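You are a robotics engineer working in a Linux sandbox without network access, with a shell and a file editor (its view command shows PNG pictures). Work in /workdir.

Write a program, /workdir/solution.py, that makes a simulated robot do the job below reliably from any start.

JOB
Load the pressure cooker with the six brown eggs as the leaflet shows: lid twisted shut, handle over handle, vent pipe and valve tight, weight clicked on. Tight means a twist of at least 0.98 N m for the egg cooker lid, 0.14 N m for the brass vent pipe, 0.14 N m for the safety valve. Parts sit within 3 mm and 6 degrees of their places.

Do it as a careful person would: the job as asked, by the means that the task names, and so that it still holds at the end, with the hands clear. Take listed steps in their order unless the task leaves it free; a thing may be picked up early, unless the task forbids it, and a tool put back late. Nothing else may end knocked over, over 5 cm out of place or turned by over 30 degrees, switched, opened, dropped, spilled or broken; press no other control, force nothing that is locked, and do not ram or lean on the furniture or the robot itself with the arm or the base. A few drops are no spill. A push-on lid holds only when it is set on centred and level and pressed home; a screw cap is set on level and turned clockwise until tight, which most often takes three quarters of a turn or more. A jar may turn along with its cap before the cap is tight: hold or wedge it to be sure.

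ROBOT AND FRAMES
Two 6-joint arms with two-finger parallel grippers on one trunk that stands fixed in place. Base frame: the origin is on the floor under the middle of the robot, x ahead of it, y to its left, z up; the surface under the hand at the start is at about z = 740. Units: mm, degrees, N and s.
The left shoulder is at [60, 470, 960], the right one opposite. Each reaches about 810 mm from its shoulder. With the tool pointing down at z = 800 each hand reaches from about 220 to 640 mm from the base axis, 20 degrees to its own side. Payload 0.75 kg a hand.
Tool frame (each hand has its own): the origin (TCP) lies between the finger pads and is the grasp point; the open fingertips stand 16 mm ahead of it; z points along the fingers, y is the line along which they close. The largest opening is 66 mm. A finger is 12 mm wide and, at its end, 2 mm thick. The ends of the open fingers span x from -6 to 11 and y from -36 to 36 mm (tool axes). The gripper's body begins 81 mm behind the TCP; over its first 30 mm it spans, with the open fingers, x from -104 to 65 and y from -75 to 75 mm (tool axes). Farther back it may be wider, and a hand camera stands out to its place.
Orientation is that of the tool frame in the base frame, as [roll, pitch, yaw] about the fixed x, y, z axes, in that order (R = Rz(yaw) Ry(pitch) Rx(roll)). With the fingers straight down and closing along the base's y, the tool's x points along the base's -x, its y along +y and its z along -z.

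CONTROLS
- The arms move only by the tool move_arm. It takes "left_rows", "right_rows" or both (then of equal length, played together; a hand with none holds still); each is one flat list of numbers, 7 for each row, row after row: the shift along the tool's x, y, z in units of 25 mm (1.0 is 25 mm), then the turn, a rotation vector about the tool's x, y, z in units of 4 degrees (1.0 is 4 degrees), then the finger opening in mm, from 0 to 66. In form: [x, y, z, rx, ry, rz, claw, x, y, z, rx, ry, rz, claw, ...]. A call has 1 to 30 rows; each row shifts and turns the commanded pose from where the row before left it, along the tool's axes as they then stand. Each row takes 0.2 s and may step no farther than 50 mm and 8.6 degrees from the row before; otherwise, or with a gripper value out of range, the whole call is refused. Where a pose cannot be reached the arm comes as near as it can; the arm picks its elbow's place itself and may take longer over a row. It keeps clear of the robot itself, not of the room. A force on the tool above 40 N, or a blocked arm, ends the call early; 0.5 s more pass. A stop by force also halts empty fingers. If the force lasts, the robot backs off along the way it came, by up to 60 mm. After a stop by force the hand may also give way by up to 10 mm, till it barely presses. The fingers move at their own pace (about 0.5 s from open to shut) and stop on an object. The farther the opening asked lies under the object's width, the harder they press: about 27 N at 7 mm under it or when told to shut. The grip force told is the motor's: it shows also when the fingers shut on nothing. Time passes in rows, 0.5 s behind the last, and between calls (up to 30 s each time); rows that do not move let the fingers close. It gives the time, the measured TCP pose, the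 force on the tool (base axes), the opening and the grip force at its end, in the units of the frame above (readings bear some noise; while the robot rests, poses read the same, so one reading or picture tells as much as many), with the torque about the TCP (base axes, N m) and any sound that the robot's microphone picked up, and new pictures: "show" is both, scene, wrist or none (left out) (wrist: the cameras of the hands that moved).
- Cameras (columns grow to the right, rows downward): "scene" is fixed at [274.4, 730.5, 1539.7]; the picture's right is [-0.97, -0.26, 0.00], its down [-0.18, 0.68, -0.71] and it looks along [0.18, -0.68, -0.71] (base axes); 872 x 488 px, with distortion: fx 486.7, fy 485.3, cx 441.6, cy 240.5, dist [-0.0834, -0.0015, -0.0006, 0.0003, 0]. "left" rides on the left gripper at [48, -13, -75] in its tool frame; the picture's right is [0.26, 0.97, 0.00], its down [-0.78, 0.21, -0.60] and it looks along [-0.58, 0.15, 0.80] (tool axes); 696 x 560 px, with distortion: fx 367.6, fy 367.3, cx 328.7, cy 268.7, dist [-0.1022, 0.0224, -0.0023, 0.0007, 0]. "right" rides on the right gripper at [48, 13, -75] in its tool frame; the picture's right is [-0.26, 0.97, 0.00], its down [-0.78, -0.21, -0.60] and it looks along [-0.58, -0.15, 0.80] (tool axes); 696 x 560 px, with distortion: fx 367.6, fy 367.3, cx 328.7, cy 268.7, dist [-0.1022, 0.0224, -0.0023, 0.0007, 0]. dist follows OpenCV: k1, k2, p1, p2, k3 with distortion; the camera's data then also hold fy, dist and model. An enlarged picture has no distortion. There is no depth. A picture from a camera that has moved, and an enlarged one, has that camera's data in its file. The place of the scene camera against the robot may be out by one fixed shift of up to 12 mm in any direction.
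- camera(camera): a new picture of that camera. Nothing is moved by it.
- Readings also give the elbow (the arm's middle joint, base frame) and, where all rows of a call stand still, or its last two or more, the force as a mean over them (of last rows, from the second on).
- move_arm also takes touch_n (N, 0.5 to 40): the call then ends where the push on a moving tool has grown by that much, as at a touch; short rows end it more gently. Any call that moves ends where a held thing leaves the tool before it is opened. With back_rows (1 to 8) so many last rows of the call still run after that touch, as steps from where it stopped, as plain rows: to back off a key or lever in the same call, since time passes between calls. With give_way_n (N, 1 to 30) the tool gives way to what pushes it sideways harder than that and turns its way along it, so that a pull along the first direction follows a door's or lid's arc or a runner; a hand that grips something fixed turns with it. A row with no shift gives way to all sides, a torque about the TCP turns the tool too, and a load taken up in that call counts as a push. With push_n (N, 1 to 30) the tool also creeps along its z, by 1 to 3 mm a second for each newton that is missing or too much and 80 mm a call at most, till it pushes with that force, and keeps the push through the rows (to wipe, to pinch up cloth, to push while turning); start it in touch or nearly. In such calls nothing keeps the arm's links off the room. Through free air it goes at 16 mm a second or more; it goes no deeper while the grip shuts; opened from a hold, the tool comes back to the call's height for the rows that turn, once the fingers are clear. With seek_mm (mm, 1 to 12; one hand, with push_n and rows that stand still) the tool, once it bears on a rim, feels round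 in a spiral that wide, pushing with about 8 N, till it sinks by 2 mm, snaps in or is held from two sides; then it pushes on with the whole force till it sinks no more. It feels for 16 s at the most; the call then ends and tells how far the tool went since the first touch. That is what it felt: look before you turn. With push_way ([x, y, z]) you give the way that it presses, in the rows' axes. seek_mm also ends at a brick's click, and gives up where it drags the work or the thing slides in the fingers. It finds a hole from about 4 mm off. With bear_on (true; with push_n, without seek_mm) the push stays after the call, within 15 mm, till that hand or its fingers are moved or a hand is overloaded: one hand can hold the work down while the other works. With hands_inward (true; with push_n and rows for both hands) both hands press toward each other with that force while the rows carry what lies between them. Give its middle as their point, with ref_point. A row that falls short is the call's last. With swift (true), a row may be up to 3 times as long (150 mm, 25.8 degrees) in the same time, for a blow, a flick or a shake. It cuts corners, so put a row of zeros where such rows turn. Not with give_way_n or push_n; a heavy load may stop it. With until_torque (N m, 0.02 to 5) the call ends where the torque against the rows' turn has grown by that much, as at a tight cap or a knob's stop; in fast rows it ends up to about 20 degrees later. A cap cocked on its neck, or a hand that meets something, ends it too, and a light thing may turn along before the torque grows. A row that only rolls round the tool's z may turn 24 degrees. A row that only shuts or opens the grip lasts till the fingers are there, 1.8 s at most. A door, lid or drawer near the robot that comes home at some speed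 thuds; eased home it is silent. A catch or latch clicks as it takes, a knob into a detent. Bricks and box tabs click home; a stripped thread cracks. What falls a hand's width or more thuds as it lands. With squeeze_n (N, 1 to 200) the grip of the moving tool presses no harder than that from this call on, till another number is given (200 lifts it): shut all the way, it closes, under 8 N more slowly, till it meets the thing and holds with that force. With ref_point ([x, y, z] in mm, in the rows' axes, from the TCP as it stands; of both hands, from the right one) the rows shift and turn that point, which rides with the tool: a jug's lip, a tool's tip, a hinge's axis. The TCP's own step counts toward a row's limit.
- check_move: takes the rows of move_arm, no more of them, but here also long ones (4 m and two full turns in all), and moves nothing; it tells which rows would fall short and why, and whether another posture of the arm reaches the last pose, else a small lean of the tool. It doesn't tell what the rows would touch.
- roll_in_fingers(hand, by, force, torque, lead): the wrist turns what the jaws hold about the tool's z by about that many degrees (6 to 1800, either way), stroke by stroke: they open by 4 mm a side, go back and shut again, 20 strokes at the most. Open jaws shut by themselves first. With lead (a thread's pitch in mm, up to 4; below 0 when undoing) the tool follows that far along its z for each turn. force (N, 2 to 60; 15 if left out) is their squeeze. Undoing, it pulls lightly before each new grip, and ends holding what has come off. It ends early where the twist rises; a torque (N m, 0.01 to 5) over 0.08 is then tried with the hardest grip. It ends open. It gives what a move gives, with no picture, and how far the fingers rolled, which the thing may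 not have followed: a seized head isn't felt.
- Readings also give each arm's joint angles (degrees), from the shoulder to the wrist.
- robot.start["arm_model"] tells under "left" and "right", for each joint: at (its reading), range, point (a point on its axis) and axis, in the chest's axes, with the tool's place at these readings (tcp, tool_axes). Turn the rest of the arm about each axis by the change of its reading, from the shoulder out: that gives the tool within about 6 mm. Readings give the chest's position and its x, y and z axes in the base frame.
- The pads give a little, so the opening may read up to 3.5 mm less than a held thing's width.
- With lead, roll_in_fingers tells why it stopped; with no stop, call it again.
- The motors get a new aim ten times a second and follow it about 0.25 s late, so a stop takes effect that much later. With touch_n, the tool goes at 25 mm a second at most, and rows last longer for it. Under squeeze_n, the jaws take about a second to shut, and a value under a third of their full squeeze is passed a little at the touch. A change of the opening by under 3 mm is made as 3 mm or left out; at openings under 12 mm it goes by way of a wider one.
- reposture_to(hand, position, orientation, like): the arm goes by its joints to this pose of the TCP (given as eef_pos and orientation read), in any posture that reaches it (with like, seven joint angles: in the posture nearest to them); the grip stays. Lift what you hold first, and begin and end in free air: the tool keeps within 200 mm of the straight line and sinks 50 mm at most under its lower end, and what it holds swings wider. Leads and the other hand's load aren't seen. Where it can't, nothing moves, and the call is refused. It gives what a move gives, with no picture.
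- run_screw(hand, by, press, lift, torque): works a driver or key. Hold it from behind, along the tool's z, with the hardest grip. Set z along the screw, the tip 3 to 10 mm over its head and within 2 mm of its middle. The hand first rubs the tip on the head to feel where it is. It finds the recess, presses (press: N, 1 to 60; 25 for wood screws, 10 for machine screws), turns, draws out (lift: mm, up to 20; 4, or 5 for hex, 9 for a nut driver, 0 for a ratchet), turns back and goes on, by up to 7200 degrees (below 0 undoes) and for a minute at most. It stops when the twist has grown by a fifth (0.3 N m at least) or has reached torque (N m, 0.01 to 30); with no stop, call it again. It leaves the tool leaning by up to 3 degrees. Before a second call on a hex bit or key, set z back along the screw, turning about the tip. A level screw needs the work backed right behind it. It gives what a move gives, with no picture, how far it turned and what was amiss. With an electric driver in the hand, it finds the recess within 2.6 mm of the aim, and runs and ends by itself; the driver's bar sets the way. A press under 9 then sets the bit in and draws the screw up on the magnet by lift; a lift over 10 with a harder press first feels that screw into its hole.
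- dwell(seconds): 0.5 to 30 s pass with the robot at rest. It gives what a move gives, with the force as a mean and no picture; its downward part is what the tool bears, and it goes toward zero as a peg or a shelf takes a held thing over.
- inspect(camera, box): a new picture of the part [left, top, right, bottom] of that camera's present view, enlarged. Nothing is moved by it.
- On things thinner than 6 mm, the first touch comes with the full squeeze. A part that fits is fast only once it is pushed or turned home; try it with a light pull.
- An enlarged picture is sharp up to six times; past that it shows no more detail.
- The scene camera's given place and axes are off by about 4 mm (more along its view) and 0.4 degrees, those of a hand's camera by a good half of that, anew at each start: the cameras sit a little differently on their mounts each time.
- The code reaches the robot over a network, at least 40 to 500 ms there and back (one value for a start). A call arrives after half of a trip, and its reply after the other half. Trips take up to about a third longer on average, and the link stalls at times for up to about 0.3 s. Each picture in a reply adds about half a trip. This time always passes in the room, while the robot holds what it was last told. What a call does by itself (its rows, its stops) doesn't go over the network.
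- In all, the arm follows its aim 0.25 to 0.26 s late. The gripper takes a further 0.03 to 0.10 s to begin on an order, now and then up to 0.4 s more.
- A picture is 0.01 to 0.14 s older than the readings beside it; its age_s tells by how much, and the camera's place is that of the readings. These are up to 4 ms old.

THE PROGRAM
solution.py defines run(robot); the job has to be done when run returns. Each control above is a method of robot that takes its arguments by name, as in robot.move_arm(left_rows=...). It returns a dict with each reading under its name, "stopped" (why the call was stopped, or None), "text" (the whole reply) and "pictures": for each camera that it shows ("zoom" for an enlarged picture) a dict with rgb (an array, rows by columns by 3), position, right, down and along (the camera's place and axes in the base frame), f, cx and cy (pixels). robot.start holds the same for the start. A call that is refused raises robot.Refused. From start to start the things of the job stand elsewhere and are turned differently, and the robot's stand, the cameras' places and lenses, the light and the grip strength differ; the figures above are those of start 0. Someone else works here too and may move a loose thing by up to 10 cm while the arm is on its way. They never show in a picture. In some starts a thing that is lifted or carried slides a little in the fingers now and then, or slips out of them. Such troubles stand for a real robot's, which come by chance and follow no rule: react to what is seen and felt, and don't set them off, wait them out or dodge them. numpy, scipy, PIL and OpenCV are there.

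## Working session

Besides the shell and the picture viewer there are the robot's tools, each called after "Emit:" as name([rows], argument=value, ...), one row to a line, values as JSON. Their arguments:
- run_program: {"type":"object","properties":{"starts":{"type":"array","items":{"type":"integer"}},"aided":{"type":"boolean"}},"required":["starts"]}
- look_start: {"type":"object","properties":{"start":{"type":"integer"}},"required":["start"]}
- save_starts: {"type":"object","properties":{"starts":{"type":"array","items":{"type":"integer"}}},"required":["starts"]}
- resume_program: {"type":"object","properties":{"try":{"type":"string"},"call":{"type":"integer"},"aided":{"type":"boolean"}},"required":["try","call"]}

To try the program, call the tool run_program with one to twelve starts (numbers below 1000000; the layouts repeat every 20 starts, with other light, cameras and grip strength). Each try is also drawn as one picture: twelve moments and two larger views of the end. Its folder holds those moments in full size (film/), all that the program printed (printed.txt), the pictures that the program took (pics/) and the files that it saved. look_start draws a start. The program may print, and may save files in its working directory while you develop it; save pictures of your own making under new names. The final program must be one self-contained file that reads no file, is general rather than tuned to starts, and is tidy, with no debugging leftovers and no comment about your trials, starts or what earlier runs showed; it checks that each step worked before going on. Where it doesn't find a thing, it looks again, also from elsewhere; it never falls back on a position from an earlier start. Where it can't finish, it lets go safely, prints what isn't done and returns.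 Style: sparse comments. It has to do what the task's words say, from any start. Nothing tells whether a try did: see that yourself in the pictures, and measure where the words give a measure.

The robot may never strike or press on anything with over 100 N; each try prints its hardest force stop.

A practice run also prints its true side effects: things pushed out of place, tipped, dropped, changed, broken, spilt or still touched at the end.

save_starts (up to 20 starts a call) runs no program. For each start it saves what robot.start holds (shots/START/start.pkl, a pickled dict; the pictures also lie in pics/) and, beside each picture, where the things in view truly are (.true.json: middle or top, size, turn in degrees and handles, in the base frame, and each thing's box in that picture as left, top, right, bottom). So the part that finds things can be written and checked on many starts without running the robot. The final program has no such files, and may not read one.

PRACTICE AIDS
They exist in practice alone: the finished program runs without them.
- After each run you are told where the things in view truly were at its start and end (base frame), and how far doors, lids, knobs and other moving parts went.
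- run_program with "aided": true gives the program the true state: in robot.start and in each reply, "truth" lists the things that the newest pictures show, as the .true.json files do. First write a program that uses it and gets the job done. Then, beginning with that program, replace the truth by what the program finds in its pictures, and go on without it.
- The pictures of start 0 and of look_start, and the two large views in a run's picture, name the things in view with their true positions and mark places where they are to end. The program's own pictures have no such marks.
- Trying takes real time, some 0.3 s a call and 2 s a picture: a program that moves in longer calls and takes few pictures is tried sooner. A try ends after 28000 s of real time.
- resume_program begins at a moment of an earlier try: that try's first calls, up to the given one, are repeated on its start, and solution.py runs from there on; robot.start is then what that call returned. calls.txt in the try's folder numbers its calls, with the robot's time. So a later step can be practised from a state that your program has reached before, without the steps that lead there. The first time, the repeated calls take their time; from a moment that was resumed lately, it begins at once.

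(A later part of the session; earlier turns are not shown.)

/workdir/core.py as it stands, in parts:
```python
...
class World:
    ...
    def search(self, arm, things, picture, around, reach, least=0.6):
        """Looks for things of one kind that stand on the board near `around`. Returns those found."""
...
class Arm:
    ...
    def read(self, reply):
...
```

```bash
cd /workdir && for r in runs/03[2-6]*; do echo $r; grep -E "NOTE (left).*egg" $r/log.txt | cut -c1-200; done
```

```text
runs/032_start27
   NOTE left True [ 0.1 -0.1  0.3]: egg 2 est [ 418.4 -162.5  789.8] yaw 115.2 tilt 0.7 [-0.7 -0. ] | true [ 418. -165.  791.] yaw 0 tilt 1 z [763.0, 819.0] 
   NOTE left True [-0.   0.1 -0.5]: egg 4 est [ 474.2 -152.7  789.6] yaw 354.5 tilt 0.5 [0.3 0.4] | true [ 475. -156.  791.] yaw 0 tilt 0 z [763.0, 819.0] 
   NOTE left True [-0.4  0.1 -0.5]: egg 3 est [494.6 -99.5 789.7] yaw 55.0 tilt 0.1 [-0.   0.1] | true [ 495. -102.  791.] yaw 0 tilt 1 z [763.0, 819.0] 
   NOTE left True [-0.4 -0.3 -1.2]: egg 1 est [457.5 -54.8 789.3] yaw 340.6 tilt 0.2 [ 0.2 -0. ] | true [458. -57. 791.] yaw 0 tilt 0 z [763.0, 819.0] 
   NOTE left True [-0.3 -0.4 -0.3]: egg 6 est [400.4 -65.1 790.2] yaw 26.2 tilt 0.8 [-0.7  0.3] | true [401. -67. 791.] yaw 0 tilt 2 z [762.0, 820.0] 
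   NOTE left True [ 0.2 -0.2 -1.4]: egg 5 est [ 381.  -118.9  789.1] yaw 25.1 tilt 0.7 [-0.7  0.2] | true [ 381. -121.  791.] yaw 0 tilt 1 z [763.0, 819.0] 
runs/032_start28
runs/033_start28
runs/034_start29
   NOTE left True [-0.1  0.4 -0.3]: egg est [ 429.9 -168.   789.8] yaw 135.4 tilt 0.6 [-0.6  0.1] | true [ 434. -172.  791.] yaw 0 tilt 0 z [763.0, 819.0] 
   NOTE left True [-0.3  0.5 -0.5]: egg est [ 485.2 -153.2  790.2] yaw 0.5 tilt 0.2 [-0.2  0.1] | true [ 490. -158.  791.] yaw 0 tilt 1 z [762.0, 820.0] 
   NOTE left True [-0.6  0.1 -1.7]: egg est [500.2 -97.1 789. ] yaw 61.0 tilt 0.2 [ 0.1 -0.1] | true [ 506. -101.  791.] yaw 0 tilt 1 z [762.0, 820.0] 
   NOTE left True [-0.6 -0.4 -2. ]: egg est [459.2 -56.8 788.8] yaw 314.3 tilt 0.2 [0.  0.2] | true [465. -60. 791.] yaw 0 tilt 0 z [763.0, 819.0] 
   NOTE left True [-0.1 -0.3 -1.1]: egg est [403.8 -71.8 789.7] yaw 15.1 tilt 0.7 [-0.4  0.6] | true [409. -75. 791.] yaw 0 tilt 1 z [763.0, 820.0] 
   NOTE left True [ 0.1 -0.1 -1.3]: egg est [ 389.2 -127.6  789.5] yaw 30.1 tilt 1.0 [-1.  -0.2] | true [ 394. -131.  791.] yaw 0 tilt 1 z [763.0, 820.0] 
runs/034_start30
   NOTE left True [ 0.1 -0.1 -0.7]: egg est [ 432.2 -169.4  789.2] yaw 139.6 tilt 0.3 [-0.1 -0.3] | true [ 428. -172.  791.] yaw 0 tilt 1 z [763.0, 820.0] 
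   NOTE left True [-0.1  0.3 -1.1]: egg est [ 487.9 -151.5  789.3] yaw 6.8 tilt 0.1 [-0.  -0.1] | true [ 484. -153.  791.] yaw 0 tilt 0 z [763.0, 819.0] 
   NOTE left True [-0.5 -0.1 -1.7]: egg est [497.5 -94.9 788.8] yaw 64.8 tilt 0.3 [ 0.2 -0.2] | true [495. -97. 791.] yaw 0 tilt 0 z [763.0, 819.0] 
   NOTE left True [-0.5 -0.5 -2. ]: egg est [454.4 -57.  788.9] yaw 317.3 tilt 0.1 [-0.   0.1] | true [451. -59. 791.] yaw 0 tilt 1 z [763.0, 820.0] 
   NOTE left True [-0.2 -0.6 -1.5]: egg est [399.7 -75.8 789.6] yaw 18.8 tilt 0.7 [-0.7  0.1] | true [396. -77. 791.] yaw 0 tilt 2 z [762.0, 820.0] 
   NOTE left True [ 0.4 -0.2 -1.9]: egg est [ 389.2 -132.2  789.2] yaw 26.1 tilt 1.1 [-0.8 -0.7] | true [ 385. -134.  791.] yaw 0 tilt 2 z [763.0, 820.0] 
runs/035_start29
runs/036_start31
   NOTE left True [ 0.1  0.4 -1.2]: egg est [ 433.4 -176.3  790. ] yaw 15.4 tilt 0.8 [-0.8  0.1] | true [ 443. -173.  791.] yaw 0 tilt 2 z [762.0, 820.0] 
   NOTE left True [-0.3  0.5 -1.8]: egg est [ 488.7 -160.9  789.5] yaw 1.1 tilt 0.6 [0.4 0.4] | true [ 498. -156.  791.] yaw 0 tilt 1 z [763.0, 820.0] 
   NOTE left True [-1.1 -0.1 -1. ]: egg est [ 501.8 -105.6  790.5] yaw 60.5 tilt 0.5 [-0.3 -0.4] | true [ 511. -100.  791.] yaw 0 tilt 5 z [761.0, 822.0] 
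   NOTE left True [-0.5 -0.5 -2.1]: egg est [460.8 -65.6 789.3] yaw 300.2 tilt 0.3 [0.  0.3] | true [469. -60. 791.] yaw 0 tilt 0 z [763.0, 819.0] 
   NOTE left True [-0.6 -0.7 -1.5]: egg est [404.9 -81.8 789.8] yaw 15.5 tilt 1.1 [-1.1  0.2] | true [413. -77. 791.] yaw 0 tilt 5 z [761.0, 821.0] 
   NOTE left True [ 0.1  0.1 -1.7]: egg est [ 391.4 -137.1  789.6] yaw 29.8 tilt 0.8 [-0.8 -0.1] | true [ 400. -133.  791.] yaw 0 tilt 3 z [761.0, 821.0] 
runs/036_start32
   NOTE left True [ 0.1  0.4 -0.8]: egg est [ 423.2 -168.   790.1] yaw 118.9 tilt 0.5 [ 0.  -0.5] | true [ 424. -170.  791.] yaw 0 tilt 1 z [763.0, 819.0] 
   NOTE left True [-0.2  0.6 -0.7]: egg est [ 479.6 -157.   790.1] yaw 358.6 tilt 0.4 [0.3 0.2] | true [ 480. -158.  791.] yaw 0 tilt 0 z [763.0, 819.0] 
   NOTE left True [-0.4 -0.  -1.3]: egg est [ 497.3 -102.1  789.5] yaw 59.1 tilt 0.2 [ 0.  -0.2] | true [ 498. -103.  791.] yaw 0 tilt 1 z [763.0, 819.0] 
   NOTE left True [-0.4 -0.3 -0.6]: egg est [457.9 -58.5 790.2] yaw 343.2 tilt 0.3 [-0.1  0.3] | true [459. -60. 791.] yaw 0 tilt 2 z [762.0, 820.0] 
   NOTE left True [ 0.  -0.3 -1. ]: egg est [401.4 -70.9 789.8] yaw 14.5 tilt 0.7 [-0.6  0.3] | true [402. -72. 791.] yaw 0 tilt 1 z [763.0, 819.0] 
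   NOTE left True [ 0.4 -0.2 -1.5]: egg est [ 384.5 -126.2  789.4] yaw 28.0 tilt 0.3 [-0.2  0.2] | true [ 384. -128.  791.] yaw 0 tilt 1 z [762.0, 820.0] 
runs/036_start33
   NOTE left True [ 0.2 -0.1 -1.2]: egg est [ 419.3 -160.6  789.4] yaw 11.7 tilt 0.7 [-0.5  0.5] | true [ 423. -163.  791.] yaw 0 tilt 1 z [763.0, 820.0] 
   NOTE left True [-0.2  0.4 -1.7]: egg est [ 475.  -149.7  789. ] yaw 353.3 tilt 0.2 [0.1 0.2] | true [ 480. -153.  791.] yaw 0 tilt 0 z [763.0, 819.0] 
   NOTE left True [-0.4  0.3 -1.6]: egg est [495.3 -95.5 789.2] yaw 56.1 tilt 0.3 [ 0.1 -0.3] | true [500. -98. 791.] yaw 0 tilt 1 z [763.0, 820.0] 
   NOTE left True [-0.2 -0.2 -1.7]: egg est [457.8 -51.4 789. ] yaw 340.3 tilt 0.4 [0.  0.4] | true [463. -54. 791.] yaw 0 tilt 1 z [763.0, 819.0] 
   NOTE left True [-0.3 -0.6 -1.7]: egg est [401.3 -62.4 789.1] yaw 25.9 tilt 0.5 [-0.5  0.2] | true [406. -64. 791.] yaw 0 tilt 2 z [762.0, 820.0] 
   NOTE left True [ 0.4 -0.6 -1.9]: egg est [ 383.  -116.7  788.9] yaw 25.2 tilt 0.4 [-0.4 -0.3] | true [ 386. -119.  791.] yaw 0 tilt 1 z [763.0, 820.0] 
runs/036_start34
   NOTE left True [ 0.2  0.4 -1.2]: egg est [ 423.6 -167.3  789.7] yaw 116.0 tilt 0.9 [-0.8  0.3] | true [ 426. -167.  791.] yaw 0 tilt 0 z [763.0, 819.0] 
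   NOTE left True [ 0.   0.3 -1. ]: egg est [ 479.5 -156.6  790. ] yaw 357.1 tilt 0.5 [0.  0.5] | true [ 482. -156.  791.] yaw 0 tilt 0 z [763.0, 819.0] 
runs/036_start35
   NOTE left True [ 0.1  0.5 -0.2]: egg est [ 428.9 -174.2  790.8] yaw 135.5 tilt 0.7 [-0.6  0.3] | true [ 429. -169.  791.] yaw 0 tilt 2 z [762.0, 820.0] 
   NOTE left True [ 0.2  0.7 -1.4]: egg est [ 484.8 -160.1  789.6] yaw 3.3 tilt 0.2 [0.2 0. ] | true [ 486. -155.  791.] yaw 0 tilt 1 z [763.0, 819.0] 
   NOTE left True [-0.5  0.1 -2.1]: egg est [ 500.8 -105.6  789. ] yaw 59.8 tilt 0.3 [ 0.3 -0.1] | true [ 502. -100.  791.] yaw 0 tilt 1 z [763.0, 819.0] 
   NOTE left True [-0.4 -0.6 -2. ]: egg est [460.8 -63.9 789.2] yaw 328.8 tilt 0.3 [-0.3 -0. ] | true [462. -59. 791.] yaw 0 tilt 1 z [763.0, 820.0] 
   NOTE left True [ 0.1 -0.6 -1.4]: egg est [405.2 -76.9 789.8] yaw 14.7 tilt 0.4 [-0.4  0.1] | true [406. -72. 791.] yaw 0 tilt 0 z [763.0, 819.0] 
   NOTE left True [ 0.4 -0.3 -1.5]: egg est [ 389.3 -132.1  789.3] yaw 29.7 tilt 1.0 [-1.  -0.2] | true [ 389. -128.  791.] yaw 0 tilt 2 z [762.0, 820.0] 
runs/036_start36
```

```bash
cd /workdir && awk '/checkpoint 03/,/checkpoint 05/' runs/042_start41/log.txt | cut -c1-260 | grep -A32 "NOTE over" | head -80
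```

```text
   NOTE over: egg est [ 476.9 -149.9  845.3] yaw 2.8 tilt 1.4 [-1.4  0.3] | true [ 475. -160.  846.] yaw 0 tilt 1 z [817.0, 874.0] 
   [155] r n2 at [ 474.7 -146.8  840.5] lag [ 0.2 -0.2  0.9 -0.   0.1 -0.2] F [0.6 2.  2. ] M [-0.01, 0.09, -0.13] gap 41.5 supp 0.3
   [156] r n2 at [ 475.8 -149.5  832.9] lag [-0.9  2.5  1.   0.1 -0.2  0.1] F [0.5 0.4 2.9] M [-0.11, 0.03, 0.01] gap 41.5 supp 1.2
   [157] r n2 at [ 475.1 -149.2  824.9] lag [-0.2  2.2  1.6  0.1 -0.   0.2] F [-1.2 -0.4  2. ] M [-0.03, 0.1, 0.02] gap 41.5 supp 0.3
   [158] r n2 at [ 472.7 -147.1  816.9] lag [ 2.1  0.1  2.1  0.5 -0.2 -0.4] F [-4.9 -5.2  1.7] M [-0.06, 0.07, 0.09] gap 41.5 supp 0.0
   [159] r n2 at [ 474.7 -145.5  813.1] lag [ 0.2 -1.5 -1.3 -0.2  0.2 -0.1] F [0.3 0.7 1.6] M [-0.08, 0.03, 0.03] gap 41.5 supp -0.1
   [160] r n3 at [ 475.4 -146.6  804.5] lag [-0.5 -0.5 -0.1 -0.2  0.1 -0.1] F [-0.6 -1.   1.4] M [0.01, 0.07, 0.08] gap 41.5 supp -0.1
   [161] r n1 at [ 474.9 -147.4  800.4] lag [-0.   0.4  0.4  0.   0.  -0.1] F [-1.4 -1.1  2.6] M [-0.03, 0.05, 0.07] gap 41.5 supp 1.1
   [162] r n1 at [ 474.6 -148.2  795.3] lag [ 0.2  1.1  1.7  0.3 -0.2  0. ] F [-4.7 -2.8  2.2] M [-0.05, 0.14, 0.07] gap 41.5 supp 0.7
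   [163] r n1 at [ 475.2 -147.3  794.1] lag [-0.4  0.3 -0.8  0.1  0.2  0.2] F [-2.  -2.3  2.9] M [-0.07, 0.07, 0.09] gap 41.5 supp 1.4
   NOTE set down [ 0.4 -0.3 -0.2]: egg est [ 478.8 -150.7  790.8] yaw 3.2 tilt 1.9 [-1.9  0.2] | true [ 477. -161.  792.] yaw 0 tilt 2 z [763.0, 821.0] 
   [165] r fingers 50 {} gap 50.5 force 0.0 at [ 474.7 -147.8  793.4]
   [166] r n3 at [ 475.  -147.2  799.4] lag [-0.2 -0.6  2.   0.1 -0.3  0.2] F [-0.1  0.5 -4.6] M [0.06, -0.08, -0.08] gap 50.5
   [167] r n12 at [ 475.8 -146.8  889.8] lag [-0.7 -0.4 -0.3 -0.1  0.1 -0.3] F [-0.3  0.6 -4.9] M [0.02, -0.09, -0.08] gap 50.5
  look 33 [168] right at [ 475.8 -146.8  889.8]
     pot 0.97/1/252 [ 436.2 -109.7  751.8] 225.9; rack 0.95/1/196 [ 433.9 -112.3  755.7] 14.7; egg 0.90/1/52; egg 0.86/2/90; egg 0.80/0/50
   NOTE left True [ 1.2  1.3 -0.1]: egg est [ 475.8 -152.4  790.9] yaw 1.8 tilt 1.2 [1.2 0.3] | true [ 474. -162.  791.] yaw 0 tilt 15 z [756.0, 826.0] 
== checkpoint 04 call 169
   [170] r n8 at [ 433.6 -386.6  893.8] lag [ 1.5 -1.  -3.9 -0.2  0.6  0.1] F [ 6.8  3.8 -2.1] M [-0.07, 0.04, -0.13] gap 65.4
   [171] r n1 at [ 433.9 -389.4  876.6] lag [ 1.3  1.8 -1.3 -0.2 -0.3 -0.4] F [0.5 1.3 2.3] M [-0.05, 0.03, -0.12] gap 65.4
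  look 34 [172] right at [ 433.9 -389.4  876.6]
     pot 0.66/4/122 [ 434.8 -112.4  751.8] 225.8; egg 0.91/3/90; egg 0.90/0/90; egg 0.90/0/57; egg 0.94/0/90
   [173] r n3 at [ 434.  -386.1  833.3] lag [ 0.9 -2.   2.  -0.1  0.1 -0.2] F [ 0.9 -0.1  2.4] M [-0.01, 0.09, 0.06] gap 59.5
  look 35 [174] right at [ 434.  -386.1  833.3]
     pot 0.80/6/50 [ 435.7 -112.2  751.7] 225.9; egg 0.86/1/90; egg 0.83/0/90; egg 0.87/0/41; egg 0.94/0/90
   [175] r n2 at [ 434.5 -386.1  825.1] lag [ 0.3 -1.9  1.3 -0.1  0.1 -0.3] F [1.1 0.2 3.4] M [0.01, 0.09, -0.04] gap 59.5 supp 0.5
   [176] r n2 at [ 435.4 -386.7  819.7] lag [-0.6 -1.3 -0.5 -0.1  0.1 -0.4] F [ 0.6 -0.1  2.1] M [-0.02, 0.1, 0.05] gap 59.5 supp -0.8
   [177] r n2 at [ 434.2 -388.7  812.1] lag [ 0.6  0.8 -0.2  0.1 -0.4  0.2] F [-0.1  1.1  2.2] M [-0.02, 0.15, 0.07] gap 59.5 supp -0.4
   [178] r n2 at [ 434.3 -388.5  805.8] lag [ 0.6  0.5 -1.1 -0.1 -0.   0.1] F [1.1 0.2 3. ] M [0.03, 0.1, 0.04] gap 59.5 supp 0.1
   [179] r n3 at [ 433.9 -388.6  798. ] lag [ 0.9  0.7 -0.6  0.   0.   0.4] F [ 0.7 -1.   2.1] M [-0.01, 0.11, 0.07] gap 59.5 supp -0.5
   [180] r n2 at [ 433.9 -387.   790. ] lag [ 0.9 -0.9  0.3  0.1 -0.2 -0. ] F [-2.7 -1.1  2.1] M [-0.02, 0.07, 0.06] gap 59.5 supp -0.3
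   [181] r fingers 0 {'squeeze_n': 8} gap 41.9 force 7.8 at [ 433.4 -386.2  789.3]
   [182] r fingers 0 {} gap 41.9 force 7.7 at [ 433.4 -386.2  789.2]
--
   NOTE over: egg est [487.4 -97.9 846. ] yaw 59.4 tilt 1.5 [-1.2 -0.9] | true [ 486. -108.  847.] yaw 0 tilt 0 z [819.0, 875.0] 
   [194] r n2 at [482.3 -99.1 841.9] lag [ 1.8 -0.8  1.9 -0.1 -0.   0. ] F [-0.1 -0.3  1.1] M [-0.01, 0.09, -0.15] gap 41.9 supp -1.4
   [195] r n2 at [484.7 -99.4 837.4] lag [-0.6 -0.4 -1.  -0.3  0.2 -0.3] F [-0.4  1.5  1.2] M [-0.02, 0.08, -0.16] gap 41.9 supp -1.3
   [196] r n3 at [ 485.1 -100.8  829.2] lag [-1.   0.9 -0.4  0.1  0.1 -0.3] F [0.5 0.1 1.5] M [-0.04, 0.09, 0.06] gap 41.9 supp -0.6
   [197] r n3 at [ 484.5 -101.3  821.3] lag [-0.4  1.5  0.   0.1  0.2  0.2] F [1.2 0.7 2.5] M [-0.05, 0.1, 0.08] gap 41.9 supp -0.0
   [198] r n2 at [483.7 -99.4 814.6] lag [ 0.4 -0.4 -0.7 -0.2  0.1  0.2] F [1.7 1.1 2.7] M [-0.08, 0.03, -0.01] gap 41.9 supp 0.0
   [199] r n3 at [482.1 -99.9 804.7] lag [ 1.9  0.1  1.7  0.2 -0.4  0.1] F [-2.4 -2.3  1.7] M [0.04, -0.04, -0.06] gap 41.9 supp -0.9
   [200] r n1 at [482.2 -99.8 800.9] lag [ 1.9  0.1  0.7  0.3 -0.4 -0.3] F [-5.5 -3.1  0.4] M [-0.07, 0.08, -0.13] gap 41.9 supp -2.2
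   [201] r n1 at [485.7 -99.5 800.8] lag [-1.7 -0.4 -2.3  0.1  0.4 -0.2] F [-0.7  0.5  2.2] M [-0.04, 0.07, 0.05] gap 41.9 supp -0.4
   [202] r n2 at [486.1 -98.5 798.3] lag [-2.  -1.4 -2.8 -0.4  0.4  0.2] F [0.6 1.5 3.2] M [-0.06, 0.05, 0.06] gap 41.9 supp 0.6
   [203] r n1 at [485.5 -98.2 797.8] lag [-1.4 -1.7 -2.3 -0.5  0.4  0.2] F [1.6 2.8 7.3] M [-0.11, 0.04, -0.09] gap 41.9 supp 4.7
   NOTE set down [1.5 1.7 1.5]: egg est [491.6 -96.5 792.6] yaw 59.6 tilt 2.4 [-1.9 -1.4] | true [ 491. -107.  794.] yaw 0 tilt 1 z [766.0, 822.0] 
   [205] r fingers 50 {} gap 49.3 force 0.1 at [485.1 -97.9 798.1]
   [206] r n3 at [485.5 -98.  801.8] lag [-0.4  0.1  4.3  0.2 -0.4 -0.1] F [ 2.5  2.7 -4.5] M [-0.07, 0.05, -0.04] gap 49.6
   [207] r n12 at [484.9 -97.2 888.6] lag [ 0.6 -0.7  3.3 -0.2 -0.2 -0.3] F [-0.3 -0.7 -4.6] M [0.07, -0.1, -0.07] gap 49.6
  look 39 [208] right at [484.9 -97.2 888.6]
     pot 0.89/0/275 [ 436.4 -110.2  751.6] 226.1; rack 0.93/16/188 [ 434.8 -113.   755.8] 12.5; egg 0.80/1/38; egg 0.79/3/47; egg 0.94/2/90
   NOTE left True [0.  1.6 1. ]: egg est [491.5 -99.  791.9] yaw 57.4 tilt 1.5 [0.6 1.4] | true [ 491. -109.  791.] yaw 0 tilt 15 z [756.0, 826.0] 
== checkpoint 05 call 209
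```

```bash
cd /workdir && cat > t22.py <<'E'
import re,glob,numpy as np
rows=[]
for r in sorted(glob.glob('runs/03[2-6]*')+glob.glob('runs/042*')):
    try: L=open(r+'/log.txt').read().split('\n')
    except: continue
    k=0; out=[]
    for i,l in enumerate(L):
        if 'NOTE left' in l and 'egg' in l and 'true' in l:
            t=int(re.search(r'true.*tilt (\d+)',l).group(1)); out.append(t)
    if out: print(r,out)
E
python3 t22.py
```

```text
runs/032_start27 [1, 0, 1, 0, 2, 1]
runs/034_start29 [0, 1, 1, 0, 1, 1]
runs/034_start30 [1, 0, 0, 1, 2, 2]
runs/036_start31 [2, 1, 5, 0, 5, 3]
runs/036_start32 [1, 0, 1, 2, 1, 1]
runs/036_start33 [1, 0, 1, 1, 2, 1]
runs/036_start34 [0, 0]
runs/036_start35 [2, 1, 1, 1, 0, 2]
runs/042_start37 [2, 4, 7, 3, 1, 7]
runs/042_start38 [0, 0, 7, 7, 4, 4]
runs/042_start39 [1, 1, 7, 8, 13, 4]
runs/042_start40 [0, 2, 0, 2, 4, 1]
runs/042_start41 [1, 15, 15, 0, 1, 4]
runs/042_start42 [1, 9, 12, 5, 7, 0]
runs/042_start43 [2, 1, 11, 8, 19, 3]
runs/042_start44 [1, 11, 7, 2, 1, 1]
runs/042_start45 [1, 0, 1, 6, 4, 1]
runs/042_start46 [0, 1, 4, 0, 0, 1]
runs/042_start47 [1, 1, 10, 5, 3, 3]
runs/042_start48 [1, 7, 2, 0, 2, 1]
```

```bash
cd /workdir && cat > t22.py <<'E'
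import re,glob,numpy as np
np.set_printoptions(suppress=True,precision=1,linewidth=200)
def vec(s): return np.array([float(x) for x in s.split()])
for pat in ('runs/03[2-6]*','runs/042*'):
  print(pat); rows=[]
  for r in sorted(glob.glob(pat)):
    try: L=open(r+'/log.txt').read().split('\n')
    except: continue
    k=0
    for i,l in enumerate(L):
        if 'NOTE set down' in l and 'egg' in l and 'true' in l:
            sd=vec(re.search(r'true \[(.*?)\]',l).group(1)); st=int(re.search(r'true.*tilt (\d+)',l).group(1)); e=vec(re.search(r'set down \[(.*?)\]',l).group(1)); j=i
        if 'NOTE left' in l and 'egg' in l and 'true' in l:
            t=int(re.search(r'true.*tilt (\d+)',l).group(1)); p=vec(re.search(r'true \[(.*?)\]',l).group(1))
            a=np.radians(-96+60*k); out=np.array([np.cos(a),np.sin(a),0]); tan=np.array([-out[1],out[0],0])
            M=np.array([out,tan,[0,0,1]])
            H=[vec(re.search(r' at \[(.*?)\]',x).group(1)) for x in L[j-1:i] if re.search(r'\] r (n\d|fingers)',x)]
            supp=re.search(r'supp (\S+)',L[j-1]); F=re.search(r'F \[(.*?)\]',L[j-1])
            rows.append((t,f'{r[5:]} e{k} tilt {st}->{t} moved {M@(p-sd)} esterr {M@e} hand open {M@(H[1]-H[0])} rise {M@(H[2]-H[0])} supp {supp and supp.group(1)} F {F and M@vec(F.group(1))}')); k+=1
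  rows.sort(key=lambda x:-x[0])
  for t,s in rows[:30]+rows[-8:]: print(s)
E
python3 t22.py
```

```text
runs/03[2-6]*
036_start31 e2 tilt 0->5 moved [-1.8  0.8 -2. ] esterr [ 0.6  0.5 -0.3] hand open [-0.5 -0.6 -1.3] rise [-0.8 -0.6  2.5] supp -0.1 F [2.  1.6 2.5]
036_start31 e4 tilt 0->5 moved [ 1.  2. -2.] esterr [-0.9 -0.   0.2] hand open [ 0.6 -0.3 -1.7] rise [ 0.4 -0.5  2.8] supp 1.2 F [0.3 2.6 3.6]
036_start31 e5 tilt 1->3 moved [ 0.9 -0.4 -1. ] esterr [-0.1 -0.1 -0.3] hand open [ 0.8  1.  -1.7] rise [0.2 1.  4.3] supp 0.1 F [-0.9 -0.3  3.1]
032_start27 e4 tilt 0->2 moved [-0.6  0.8 -1. ] esterr [ 0.1 -0.9  1.1] hand open [-0.   1.2 -2. ] rise [0.3 1.8 0.6] supp -1.0 F [-0.7 -1.2  1.2]
034_start30 e4 tilt 1->2 moved [0.8 0.6 0. ] esterr [-0.7  0.4 -0.5] hand open [ 0.3  1.6 -1.4] rise [-0.2  2.5  2.8] supp -0.1 F [-0.3 -0.3  2.2]
034_start30 e5 tilt 2->2 moved [0. 0. 0.] esterr [ 0.1  0.4 -1.2] hand open [ 0.6 -0.3 -0.7] rise [0.4 0.2 6.7] supp 1.9 F [2.9 1.3 4.2]
036_start31 e0 tilt 2->2 moved [ 1.1 -0.9 -1. ] esterr [-0.1  1.  -0.5] hand open [-0.8 -0.7 -0.2] rise [-1.  -1.3  6.9] supp 0.8 F [-1.3  1.4  3. ]
036_start32 e3 tilt 1->2 moved [-1.1  0.9 -2. ] esterr [ 0.1 -0.4  0.6] hand open [-0.   0.3 -0.7] rise [ 1.4 -0.1  6.6] supp 2.2 F [-1.8 -0.4  4. ]
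036_start33 e4 tilt 1->2 moved [ 0.  0. -1.] esterr [-0.2 -0.  -0.2] hand open [ 0.7 -0.5 -0.4] rise [ 0.8 -0.9  9.8] supp 0.3 F [0.5 0.1 2.1]
036_start35 e0 tilt 0->2 moved [-0.9 -1.1 -1. ] esterr [-0.4  0.8  0.6] hand open [ 1.   0.4 -0.8] rise [0.5 1.3 7.2] supp -0.0 F [-0.5  0.2  2. ]
036_start35 e5 tilt 1->2 moved [ 0.  0. -1.] esterr [-0.2  0.1 -0.6] hand open [ 0.3 -0.5 -0.9] rise [ 0.3 -0.6  6.9] supp 1.0 F [-0.3 -0.6  3. ]
032_start27 e0 tilt 1->1 moved [-1.  -0.1  0. ] esterr [ 0.5 -0.   0.6] hand open [-1.   1.  -0.4] rise [-1.1  1.   6.2] supp 0.0 F [ 6.5 -4.6  2.2]
032_start27 e2 tilt 1->1 moved [ 0.  0. -1.] esterr [-0.3 -0.5  0.1] hand open [ 0.5 -1.3 -0.6] rise [ 0.9 -1.8  3.5] supp 0.4 F [1.9 0.4 2.2]
032_start27 e5 tilt 1->1 moved [0. 0. 0.] esterr [-0.3 -0.2 -0.4] hand open [ 0.6 -0.2 -0.6] rise [ 1.9 -0.9  5.6] supp 1.4 F [-2.  -0.1  3.4]
034_start29 e1 tilt 0->1 moved [-0.2 -1.4 -1. ] esterr [0.4 0.9 0.5] hand open [-0.6 -1.1 -1.3] rise [-0.6 -0.7  4.3] supp 0.1 F [0.4 0.8 3.2]
034_start29 e2 tilt 1->1 moved [ 0.  0. -1.] esterr [ 0.1  0.9 -0.9] hand open [-0.2  0.5 -0.2] rise [-0.4  0.7  5.2] supp 1.1 F [-3.3 -1.6  3.2]
034_start29 e4 tilt 0->1 moved [-0.8 -0.6 -1. ] esterr [0.3 0.3 0.5] hand open [-0.3  0.  -0.6] rise [-1.1 -0.2  8.8] supp -1.0 F [-0.1  2.7  1.7]
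034_start29 e5 tilt 1->1 moved [ 0.4  0.9 -1. ] esterr [-1.1 -0.1  0.6] hand open [-0.8 -0.4 -1. ] rise [-1.5 -0.6  6.6] supp 1.4 F [1.3 0.1 3.5]
034_start30 e0 tilt 1->1 moved [0. 0. 0.] esterr [ 0.6  0.1 -0.3] hand open [-0.1 -1.  -2.2] rise [-1.1 -1.3  7.2] supp 2.4 F [ 3.9 -1.8  4.8]
034_start30 e3 tilt 1->1 moved [0. 0. 0.] esterr [-0.2  0.3 -1.4] hand open [-0.9  1.8 -1.6] rise [-0.2  0.5  9.4] supp 1.3 F [ 2.9 -3.7  3.4]
036_start31 e1 tilt 1->1 moved [-0.6  0.8  0. ] esterr [-0.5 -1.  -1.3] hand open [ 0.6  0.8 -0.2] rise [0.1 0.3 4. ] supp 0.3 F [-2.  -7.1  2.4]
036_start32 e0 tilt 1->1 moved [-0.1  1.   0. ] esterr [ 0.1  0.  -0.4] hand open [-0.5 -0.5 -0.2] rise [-1.7  0.4  9.1] supp -0.5 F [ 5.7 -4.1  1.9]
036_start32 e2 tilt 1->1 moved [-0.4 -0.9  0. ] esterr [-0.1  0.  -1. ] hand open [0.5 0.3 0.3] rise [-0.1 -0.1  3.5] supp -0.1 F [-11.5  -3.5   2.1]
036_start32 e4 tilt 0->1 moved [ 0.  0. -1.] esterr [0.4 0.1 0. ] hand open [ 0.3  1.5 -2. ] rise [0.7 2.9 3.2] supp 0.9 F [-0.4 -2.7  3.1]
036_start32 e5 tilt 2->1 moved [0. 0. 0.] esterr [-0.   0.2 -0.8] hand open [ 0.5  0.3 -0.6] rise [0.3 1.1 6.6] supp 1.6 F [-2.7 -1.9  3.7]
036_start33 e0 tilt 1->1 moved [1.  0.1 0. ] esterr [ 0.8  0.6 -0.9] hand open [-1.   0.1  0. ] rise [-1.   0.7  8.2] supp 0.3 F [ 1.6 -1.6  2.3]
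036_start33 e2 tilt 1->1 moved [ 0.  0. -1.] esterr [ 0.9  0.9 -0.3] hand open [-0.   0.4 -1.1] rise [0.2 0.  9.4] supp 0.0 F [1.3 0.4 2.3]
036_start33 e3 tilt 1->1 moved [-1.  -0.1 -1. ] esterr [ 0.7  0.4 -0.1] hand open [-0.1 -0.  -2.4] rise [ 0.4 -0.3  4.2] supp 1.9 F [ 0.1 -0.6  3.6]
036_start33 e5 tilt 1->1 moved [ 0.4  0.9 -1. ] esterr [-0.2  1.5 -0.9] hand open [-0.3  0.7 -1. ] rise [-0.3  1.3  7.3] supp 1.2 F [-0.1  0.3  3.2]
036_start35 e1 tilt 0->1 moved [0. 0. 0.] esterr [-0.1  0.9 -0.7] hand open [ 0.4 -1.2 -1.3] rise [ 1.3 -0.9  4.9] supp 1.6 F [-0.6 -0.1  3.6]
034_start30 e1 tilt 0->0 moved [0. 0. 0.] esterr [ 0.2  0.9 -0.4] hand open [ 0.3 -0.1 -0.7] rise [1.2 0.2 5.6] supp 0.5 F [0.5 0.9 2.7]
034_start30 e2 tilt 0->0 moved [0. 0. 0.] esterr [-0.2 -0.8 -1.2] hand open [-0.3  0.7 -0.2] rise [-0.6  0.7  4.1] supp 1.2 F [-4.3 -1.1  3.4]
036_start31 e3 tilt 0->0 moved [ 0.  0. -1.] esterr [-0.1  0.5 -1. ] hand open [1.  0.1 0.5] rise [ 1.8 -0.9  9.5] supp -1.3 F [-10.6   9.2   1. ]
036_start32 e1 tilt 0->0 moved [ 0.  0. -1.] esterr [ 0.   0.6 -0.1] hand open [-0.4 -0.6 -0.4] rise [-0.9 -1.6  5.6] supp 1.4 F [-0.4  1.3  3.2]
036_start33 e1 tilt 0->0 moved [0. 0. 0.] esterr [-0.4 -0.2 -1.1] hand open [-0.4  0.1  0. ] rise [-0.2  1.5  6.7] supp 1.4 F [2.5 4.2 3.3]
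036_start34 e0 tilt 0->0 moved [1.  0.1 0. ] esterr [ 0.1  0.2 -0.9] hand open [0.  0.6 0.2] rise [-0.3  0.6  9.2] supp 3.0 F [-3.6  3.1  4.8]
036_start34 e1 tilt 0->0 moved [-0.2 -1.4  0. ] esterr [ 0.9  0.3 -0.7] hand open [-0.2 -0.2  0.1] rise [-0.   0.7  8.1] supp 2.8 F [0.6 2.7 5. ]
036_start35 e4 tilt 0->0 moved [0. 0. 0.] esterr [-0.4 -0.4 -0.6] hand open [ 0.1 -0.3 -1.2] rise [-0.1  0.4  4.3] supp 1.2 F [-0.4 -0.5  3.4]
runs/042*
042_start43 e4 tilt 0->19 moved [-1.4  0.2 -1. ] esterr [ 0.5 -0.3  0.5] hand open [ 0.1  0.6 -1.4] rise [0.6 2.6 3.7] supp 3.2 F [ 0.4 -1.1  5.8]
042_start41 e1 tilt 2->15 moved [-1.8 -2.6 -1. ] esterr [ 0.5 -0.  -0.2] hand open [-0.1 -0.7 -0.7] rise [-0.2 -0.   5.3] supp 1.4 F [-0.3 -3.   2.9]
042_start41 e2 tilt 1->15 moved [-0.8 -1.8 -3. ] esterr [2.1 0.9 1.5] hand open [-0.2  0.4  0.3] rise [0.1 0.2 4. ] supp 4.7 F [2.6 1.9 7.3]
042_start39 e4 tilt 0->13 moved [-1.8 -2.6 -1. ] esterr [ 0.7  0.6 -0.1] hand open [ 0.2 -0.3  0.1] rise [-0.2 -0.   5. ] supp -0.4 F [ 2.2 11.8  1.8]
042_start42 e2 tilt 1->12 moved [-1.2 -2.7 -2. ] esterr [0.7 0.8 0.8] hand open [-0.2  0.5  0.4] rise [-0.   0.7  8.3] supp 5.9 F [5.8 1.9 8.1]
042_start43 e2 tilt 1->11 moved [-1.7 -1.4 -1. ] esterr [-0.   0.2 -0.3] hand open [-0.3  0.7 -0.5] rise [0.7 0.9 8.9] supp 0.2 F [-8.6 -2.2  2.1]
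042_start44 e1 tilt 1->11 moved [-0.8 -0.6 -1. ] esterr [-0.2  1.  -0.4] hand open [0.1 1.3 0.3] rise [-0.3  2.1  6.1] supp -0.3 F [ -3.  -11.3   1.8]
042_start47 e2 tilt 2->10 moved [-3.  -1.9 -5. ] esterr [0.4 0.1 3.4] hand open [-0.5  1.5  0.4] rise [-1.3  0.8  4.9] supp 6.3 F [-5.2 -1.3  8.5]
042_start42 e1 tilt 0->9 moved [-1. -2.  0.] esterr [-0.5  0.4 -0.4] hand open [ 1.2  0.4 -0.3] rise [1.4 0.6 6. ] supp 1.4 F [-0.3 -0.4  3.6]
042_start39 e3 tilt 0->8 moved [-1.8 -2.2 -2. ] esterr [ 1.1 -0.1  1.1] hand open [ 0.9  0.5 -0.3] rise [0.9 0.2 5.5] supp 4.2 F [ 4.4 -2.6  6.8]
042_start43 e3 tilt 0->8 moved [-1.8 -2.2 -2. ] esterr [0.7 0.6 0.7] hand open [0.9 0.5 0.3] rise [ 1.3 -0.4  4.9] supp 0.3 F [-5.8  4.9  2.5]
042_start37 e2 tilt 0->7 moved [-0.9  0.4 -1. ] esterr [ 0.3 -0.  -0.5] hand open [0.8 2.3 0.7] rise [1.4 3.1 7.6] supp -1.3 F [-12.2  -4.4   1.3]
042_start37 e5 tilt 1->7 moved [ 1.8 -0.8 -2. ] esterr [-1.8  0.3  0.8] hand open [ 0.5 -1.3  0. ] rise [ 1.  -1.   6.5] supp 4.0 F [-4.1 -1.1  6.4]
042_start38 e2 tilt 2->7 moved [-0.8 -1.8  0. ] esterr [-0.3  0.8 -1.3] hand open [ 0.7  0.6 -0.1] rise [0.9 0.9 4.1] supp 1.4 F [-4.4 -1.4  3.5]
042_start38 e3 tilt 0->7 moved [-1.8 -2.2 -2. ] esterr [ 0.1  0.1 -0.3] hand open [ 0.8 -0.3 -0.8] rise [ 0.4 -0.4  1.9] supp 2.1 F [-0.8  1.1  4.2]
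042_start39 e2 tilt 0->7 moved [-1.7 -1.4 -3. ] esterr [1.2 0.2 1. ] hand open [ 0.2  1.2 -0.1] rise [-0.6  0.9  3.6] supp 1.0 F [0.2 0.5 3. ]
042_start42 e4 tilt 0->7 moved [-0.4 -2.8  0. ] esterr [-0.5  0.3 -1.2] hand open [ 0.3 -0.1 -0.5] rise [0.3 0.7 3.9] supp 0.3 F [0.5 0.4 2.3]
042_start44 e2 tilt 0->7 moved [-1.2 -2.7 -2. ] esterr [0.4 0.5 0.3] hand open [ 0.4  0.2 -0.4] rise [ 0.3 -0.6  4.8] supp 4.0 F [2.7 2.3 6.1]
042_start48 e1 tilt 1->7 moved [-1.3 -3.4 -2. ] esterr [0.6 0.1 0.4] hand open [-0.  -0.5 -0.7] rise [ 0.1 -1.5  3.3] supp 1.5 F [-0.6  0.4  3.6]
042_start45 e3 tilt 1->6 moved [ 0.2 -2.  -1. ] esterr [-0.2  0.4 -0.5] hand open [ 0.7  0.1 -0.5] rise [-0.5  0.8  1.3] supp -0.5 F [-0.2  1.   1.6]
042_start42 e3 tilt 0->5 moved [-1.8 -2.2 -3. ] esterr [ 0.4 -0.1  0.9] hand open [ 0.6 -0.2 -0.3] rise [ 1.  -0.6  5.1] supp 0.6 F [-7.5  5.9  2.7]
042_start47 e3 tilt 0->5 moved [-3.  -0.3 -2. ] esterr [0.4 0.  0.4] hand open [0.  0.7 0. ] rise [-0.3  0.9  4.1] supp 0.6 F [ 1.2 -1.2  3. ]
042_start37 e1 tilt 0->4 moved [-0.7 -4.2 -1. ] esterr [ 0.1  0.2 -0.3] hand open [ 0.9 -0.5 -0.4] rise [ 0.6 -1.3  5.1] supp 1.0 F [0.  1.9 3.5]
042_start38 e4 tilt 0->4 moved [-0.8 -0.6 -1. ] esterr [-0.1  0.1 -0.3] hand open [ 1.1  0.5 -1.9] rise [ 1.1  2.2 -0.6] supp 1.8 F [-0.6  0.9  4. ]
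042_start38 e5 tilt 1->4 moved [ 0.4  0.9 -2. ] esterr [-0.4 -0.7  0.1] hand open [ 0.4 -0.5 -0.1] rise [ 0.5 -0.8  5.1] supp 0.3 F [-1.9  0.5  2.8]
042_start39 e5 tilt 1->4 moved [-0.3 -3.1 -6. ] esterr [-0.1  0.9 -0.5] hand open [ 0.6 -0.6  0.2] rise [0.8 0.8 4.8] supp -0.1 F [-1.3 -0.5  2. ]
042_start40 e4 tilt 0->4 moved [-1.4  0.2 -1. ] esterr [-0.1 -0.7  0.1] hand open [-0.7  0.4 -0.3] rise [1.4 0.1 7.6] supp 2.4 F [-1.6 -1.2  4.4]
042_start41 e5 tilt 1->4 moved [-1.8  0.8 -1. ] esterr [-0.9  0.1  0.3] hand open [-0.3 -1.8 -0.5] rise [ 0.6 -1.6  4. ] supp 1.6 F [-1.6 -0.6  4.2]
042_start45 e4 tilt 1->4 moved [-2.2 -0.4 -2. ] esterr [ 0.9 -0.6  0.6] hand open [ 0.1 -0.8  0.1] rise [-0.3 -0.7  5. ] supp 0.7 F [-0.5  1.1  2.8]
042_start46 e2 tilt 1->4 moved [-1.6 -3.7 -1. ] esterr [ 0.5 -0.2 -0.3] hand open [ 0.6  0.3 -0.8] rise [0.  0.1 4.9] supp 2.4 F [4.2 1.1 4.7]
042_start40 e2 tilt 0->0 moved [ 0.9 -0.4  0. ] esterr [-0.8  0.7 -1.5] hand open [ 1.5  0.2 -0.2] rise [1.4 0.6 4.7] supp -1.3 F [-12.1  -4.7   0.9]
042_start41 e3 tilt 0->0 moved [-0.7 -3.1 -1. ] esterr [-0.1 -0.3 -0.2] hand open [ 0.5  0.7 -0.2] rise [-0.3  0.5  3. ] supp 0.4 F [-4.9  4.5  2.6]
042_start42 e5 tilt 0->0 moved [-1.7 -1.4 -2. ] esterr [0.2 0.1 0.5] hand open [ 0.  -0.9  1.2] rise [-0.2 -0.8  7.5] supp 1.5 F [3.7 2.4 3.6]
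042_start45 e1 tilt 0->0 moved [-2.1 -4.  -1. ] esterr [-0.9  0.6 -0.8] hand open [-0.  -2.  -0.9] rise [-0.8 -2.9  2.8] supp -0.1 F [1.9 3.6 2.3]
042_start46 e0 tilt 0->0 moved [0. 0. 0.] esterr [ 0.4 -0.1 -0.6] hand open [-0.8  0.1 -1. ] rise [-0.2 -0.8  5.9] supp 0.3 F [ 1.4 -1.6  2.5]
042_start46 e3 tilt 0->0 moved [ 0.  0. -2.] esterr [-0.  -0.6  0.3] hand open [ 0.6  0.6 -0.9] rise [0.3 1.4 2.7] supp 0.1 F [-0.2 -0.8  2.6]
042_start46 e4 tilt 0->0 moved [-0.2 -1.4 -1. ] esterr [-0.2  0.8 -0.4] hand open [-0.3 -1.   0. ] rise [-0.3 -0.7  4.2] supp 0.4 F [1.4 9.4 2.5]
042_start48 e3 tilt 0->0 moved [ 0.2 -2.   0. ] esterr [-0.4  0.3 -1.2] hand open [ 0.3  0.2 -0.1] rise [-0.7  0.2  4.4] supp -0.1 F [-3.   2.1  2.2]
```

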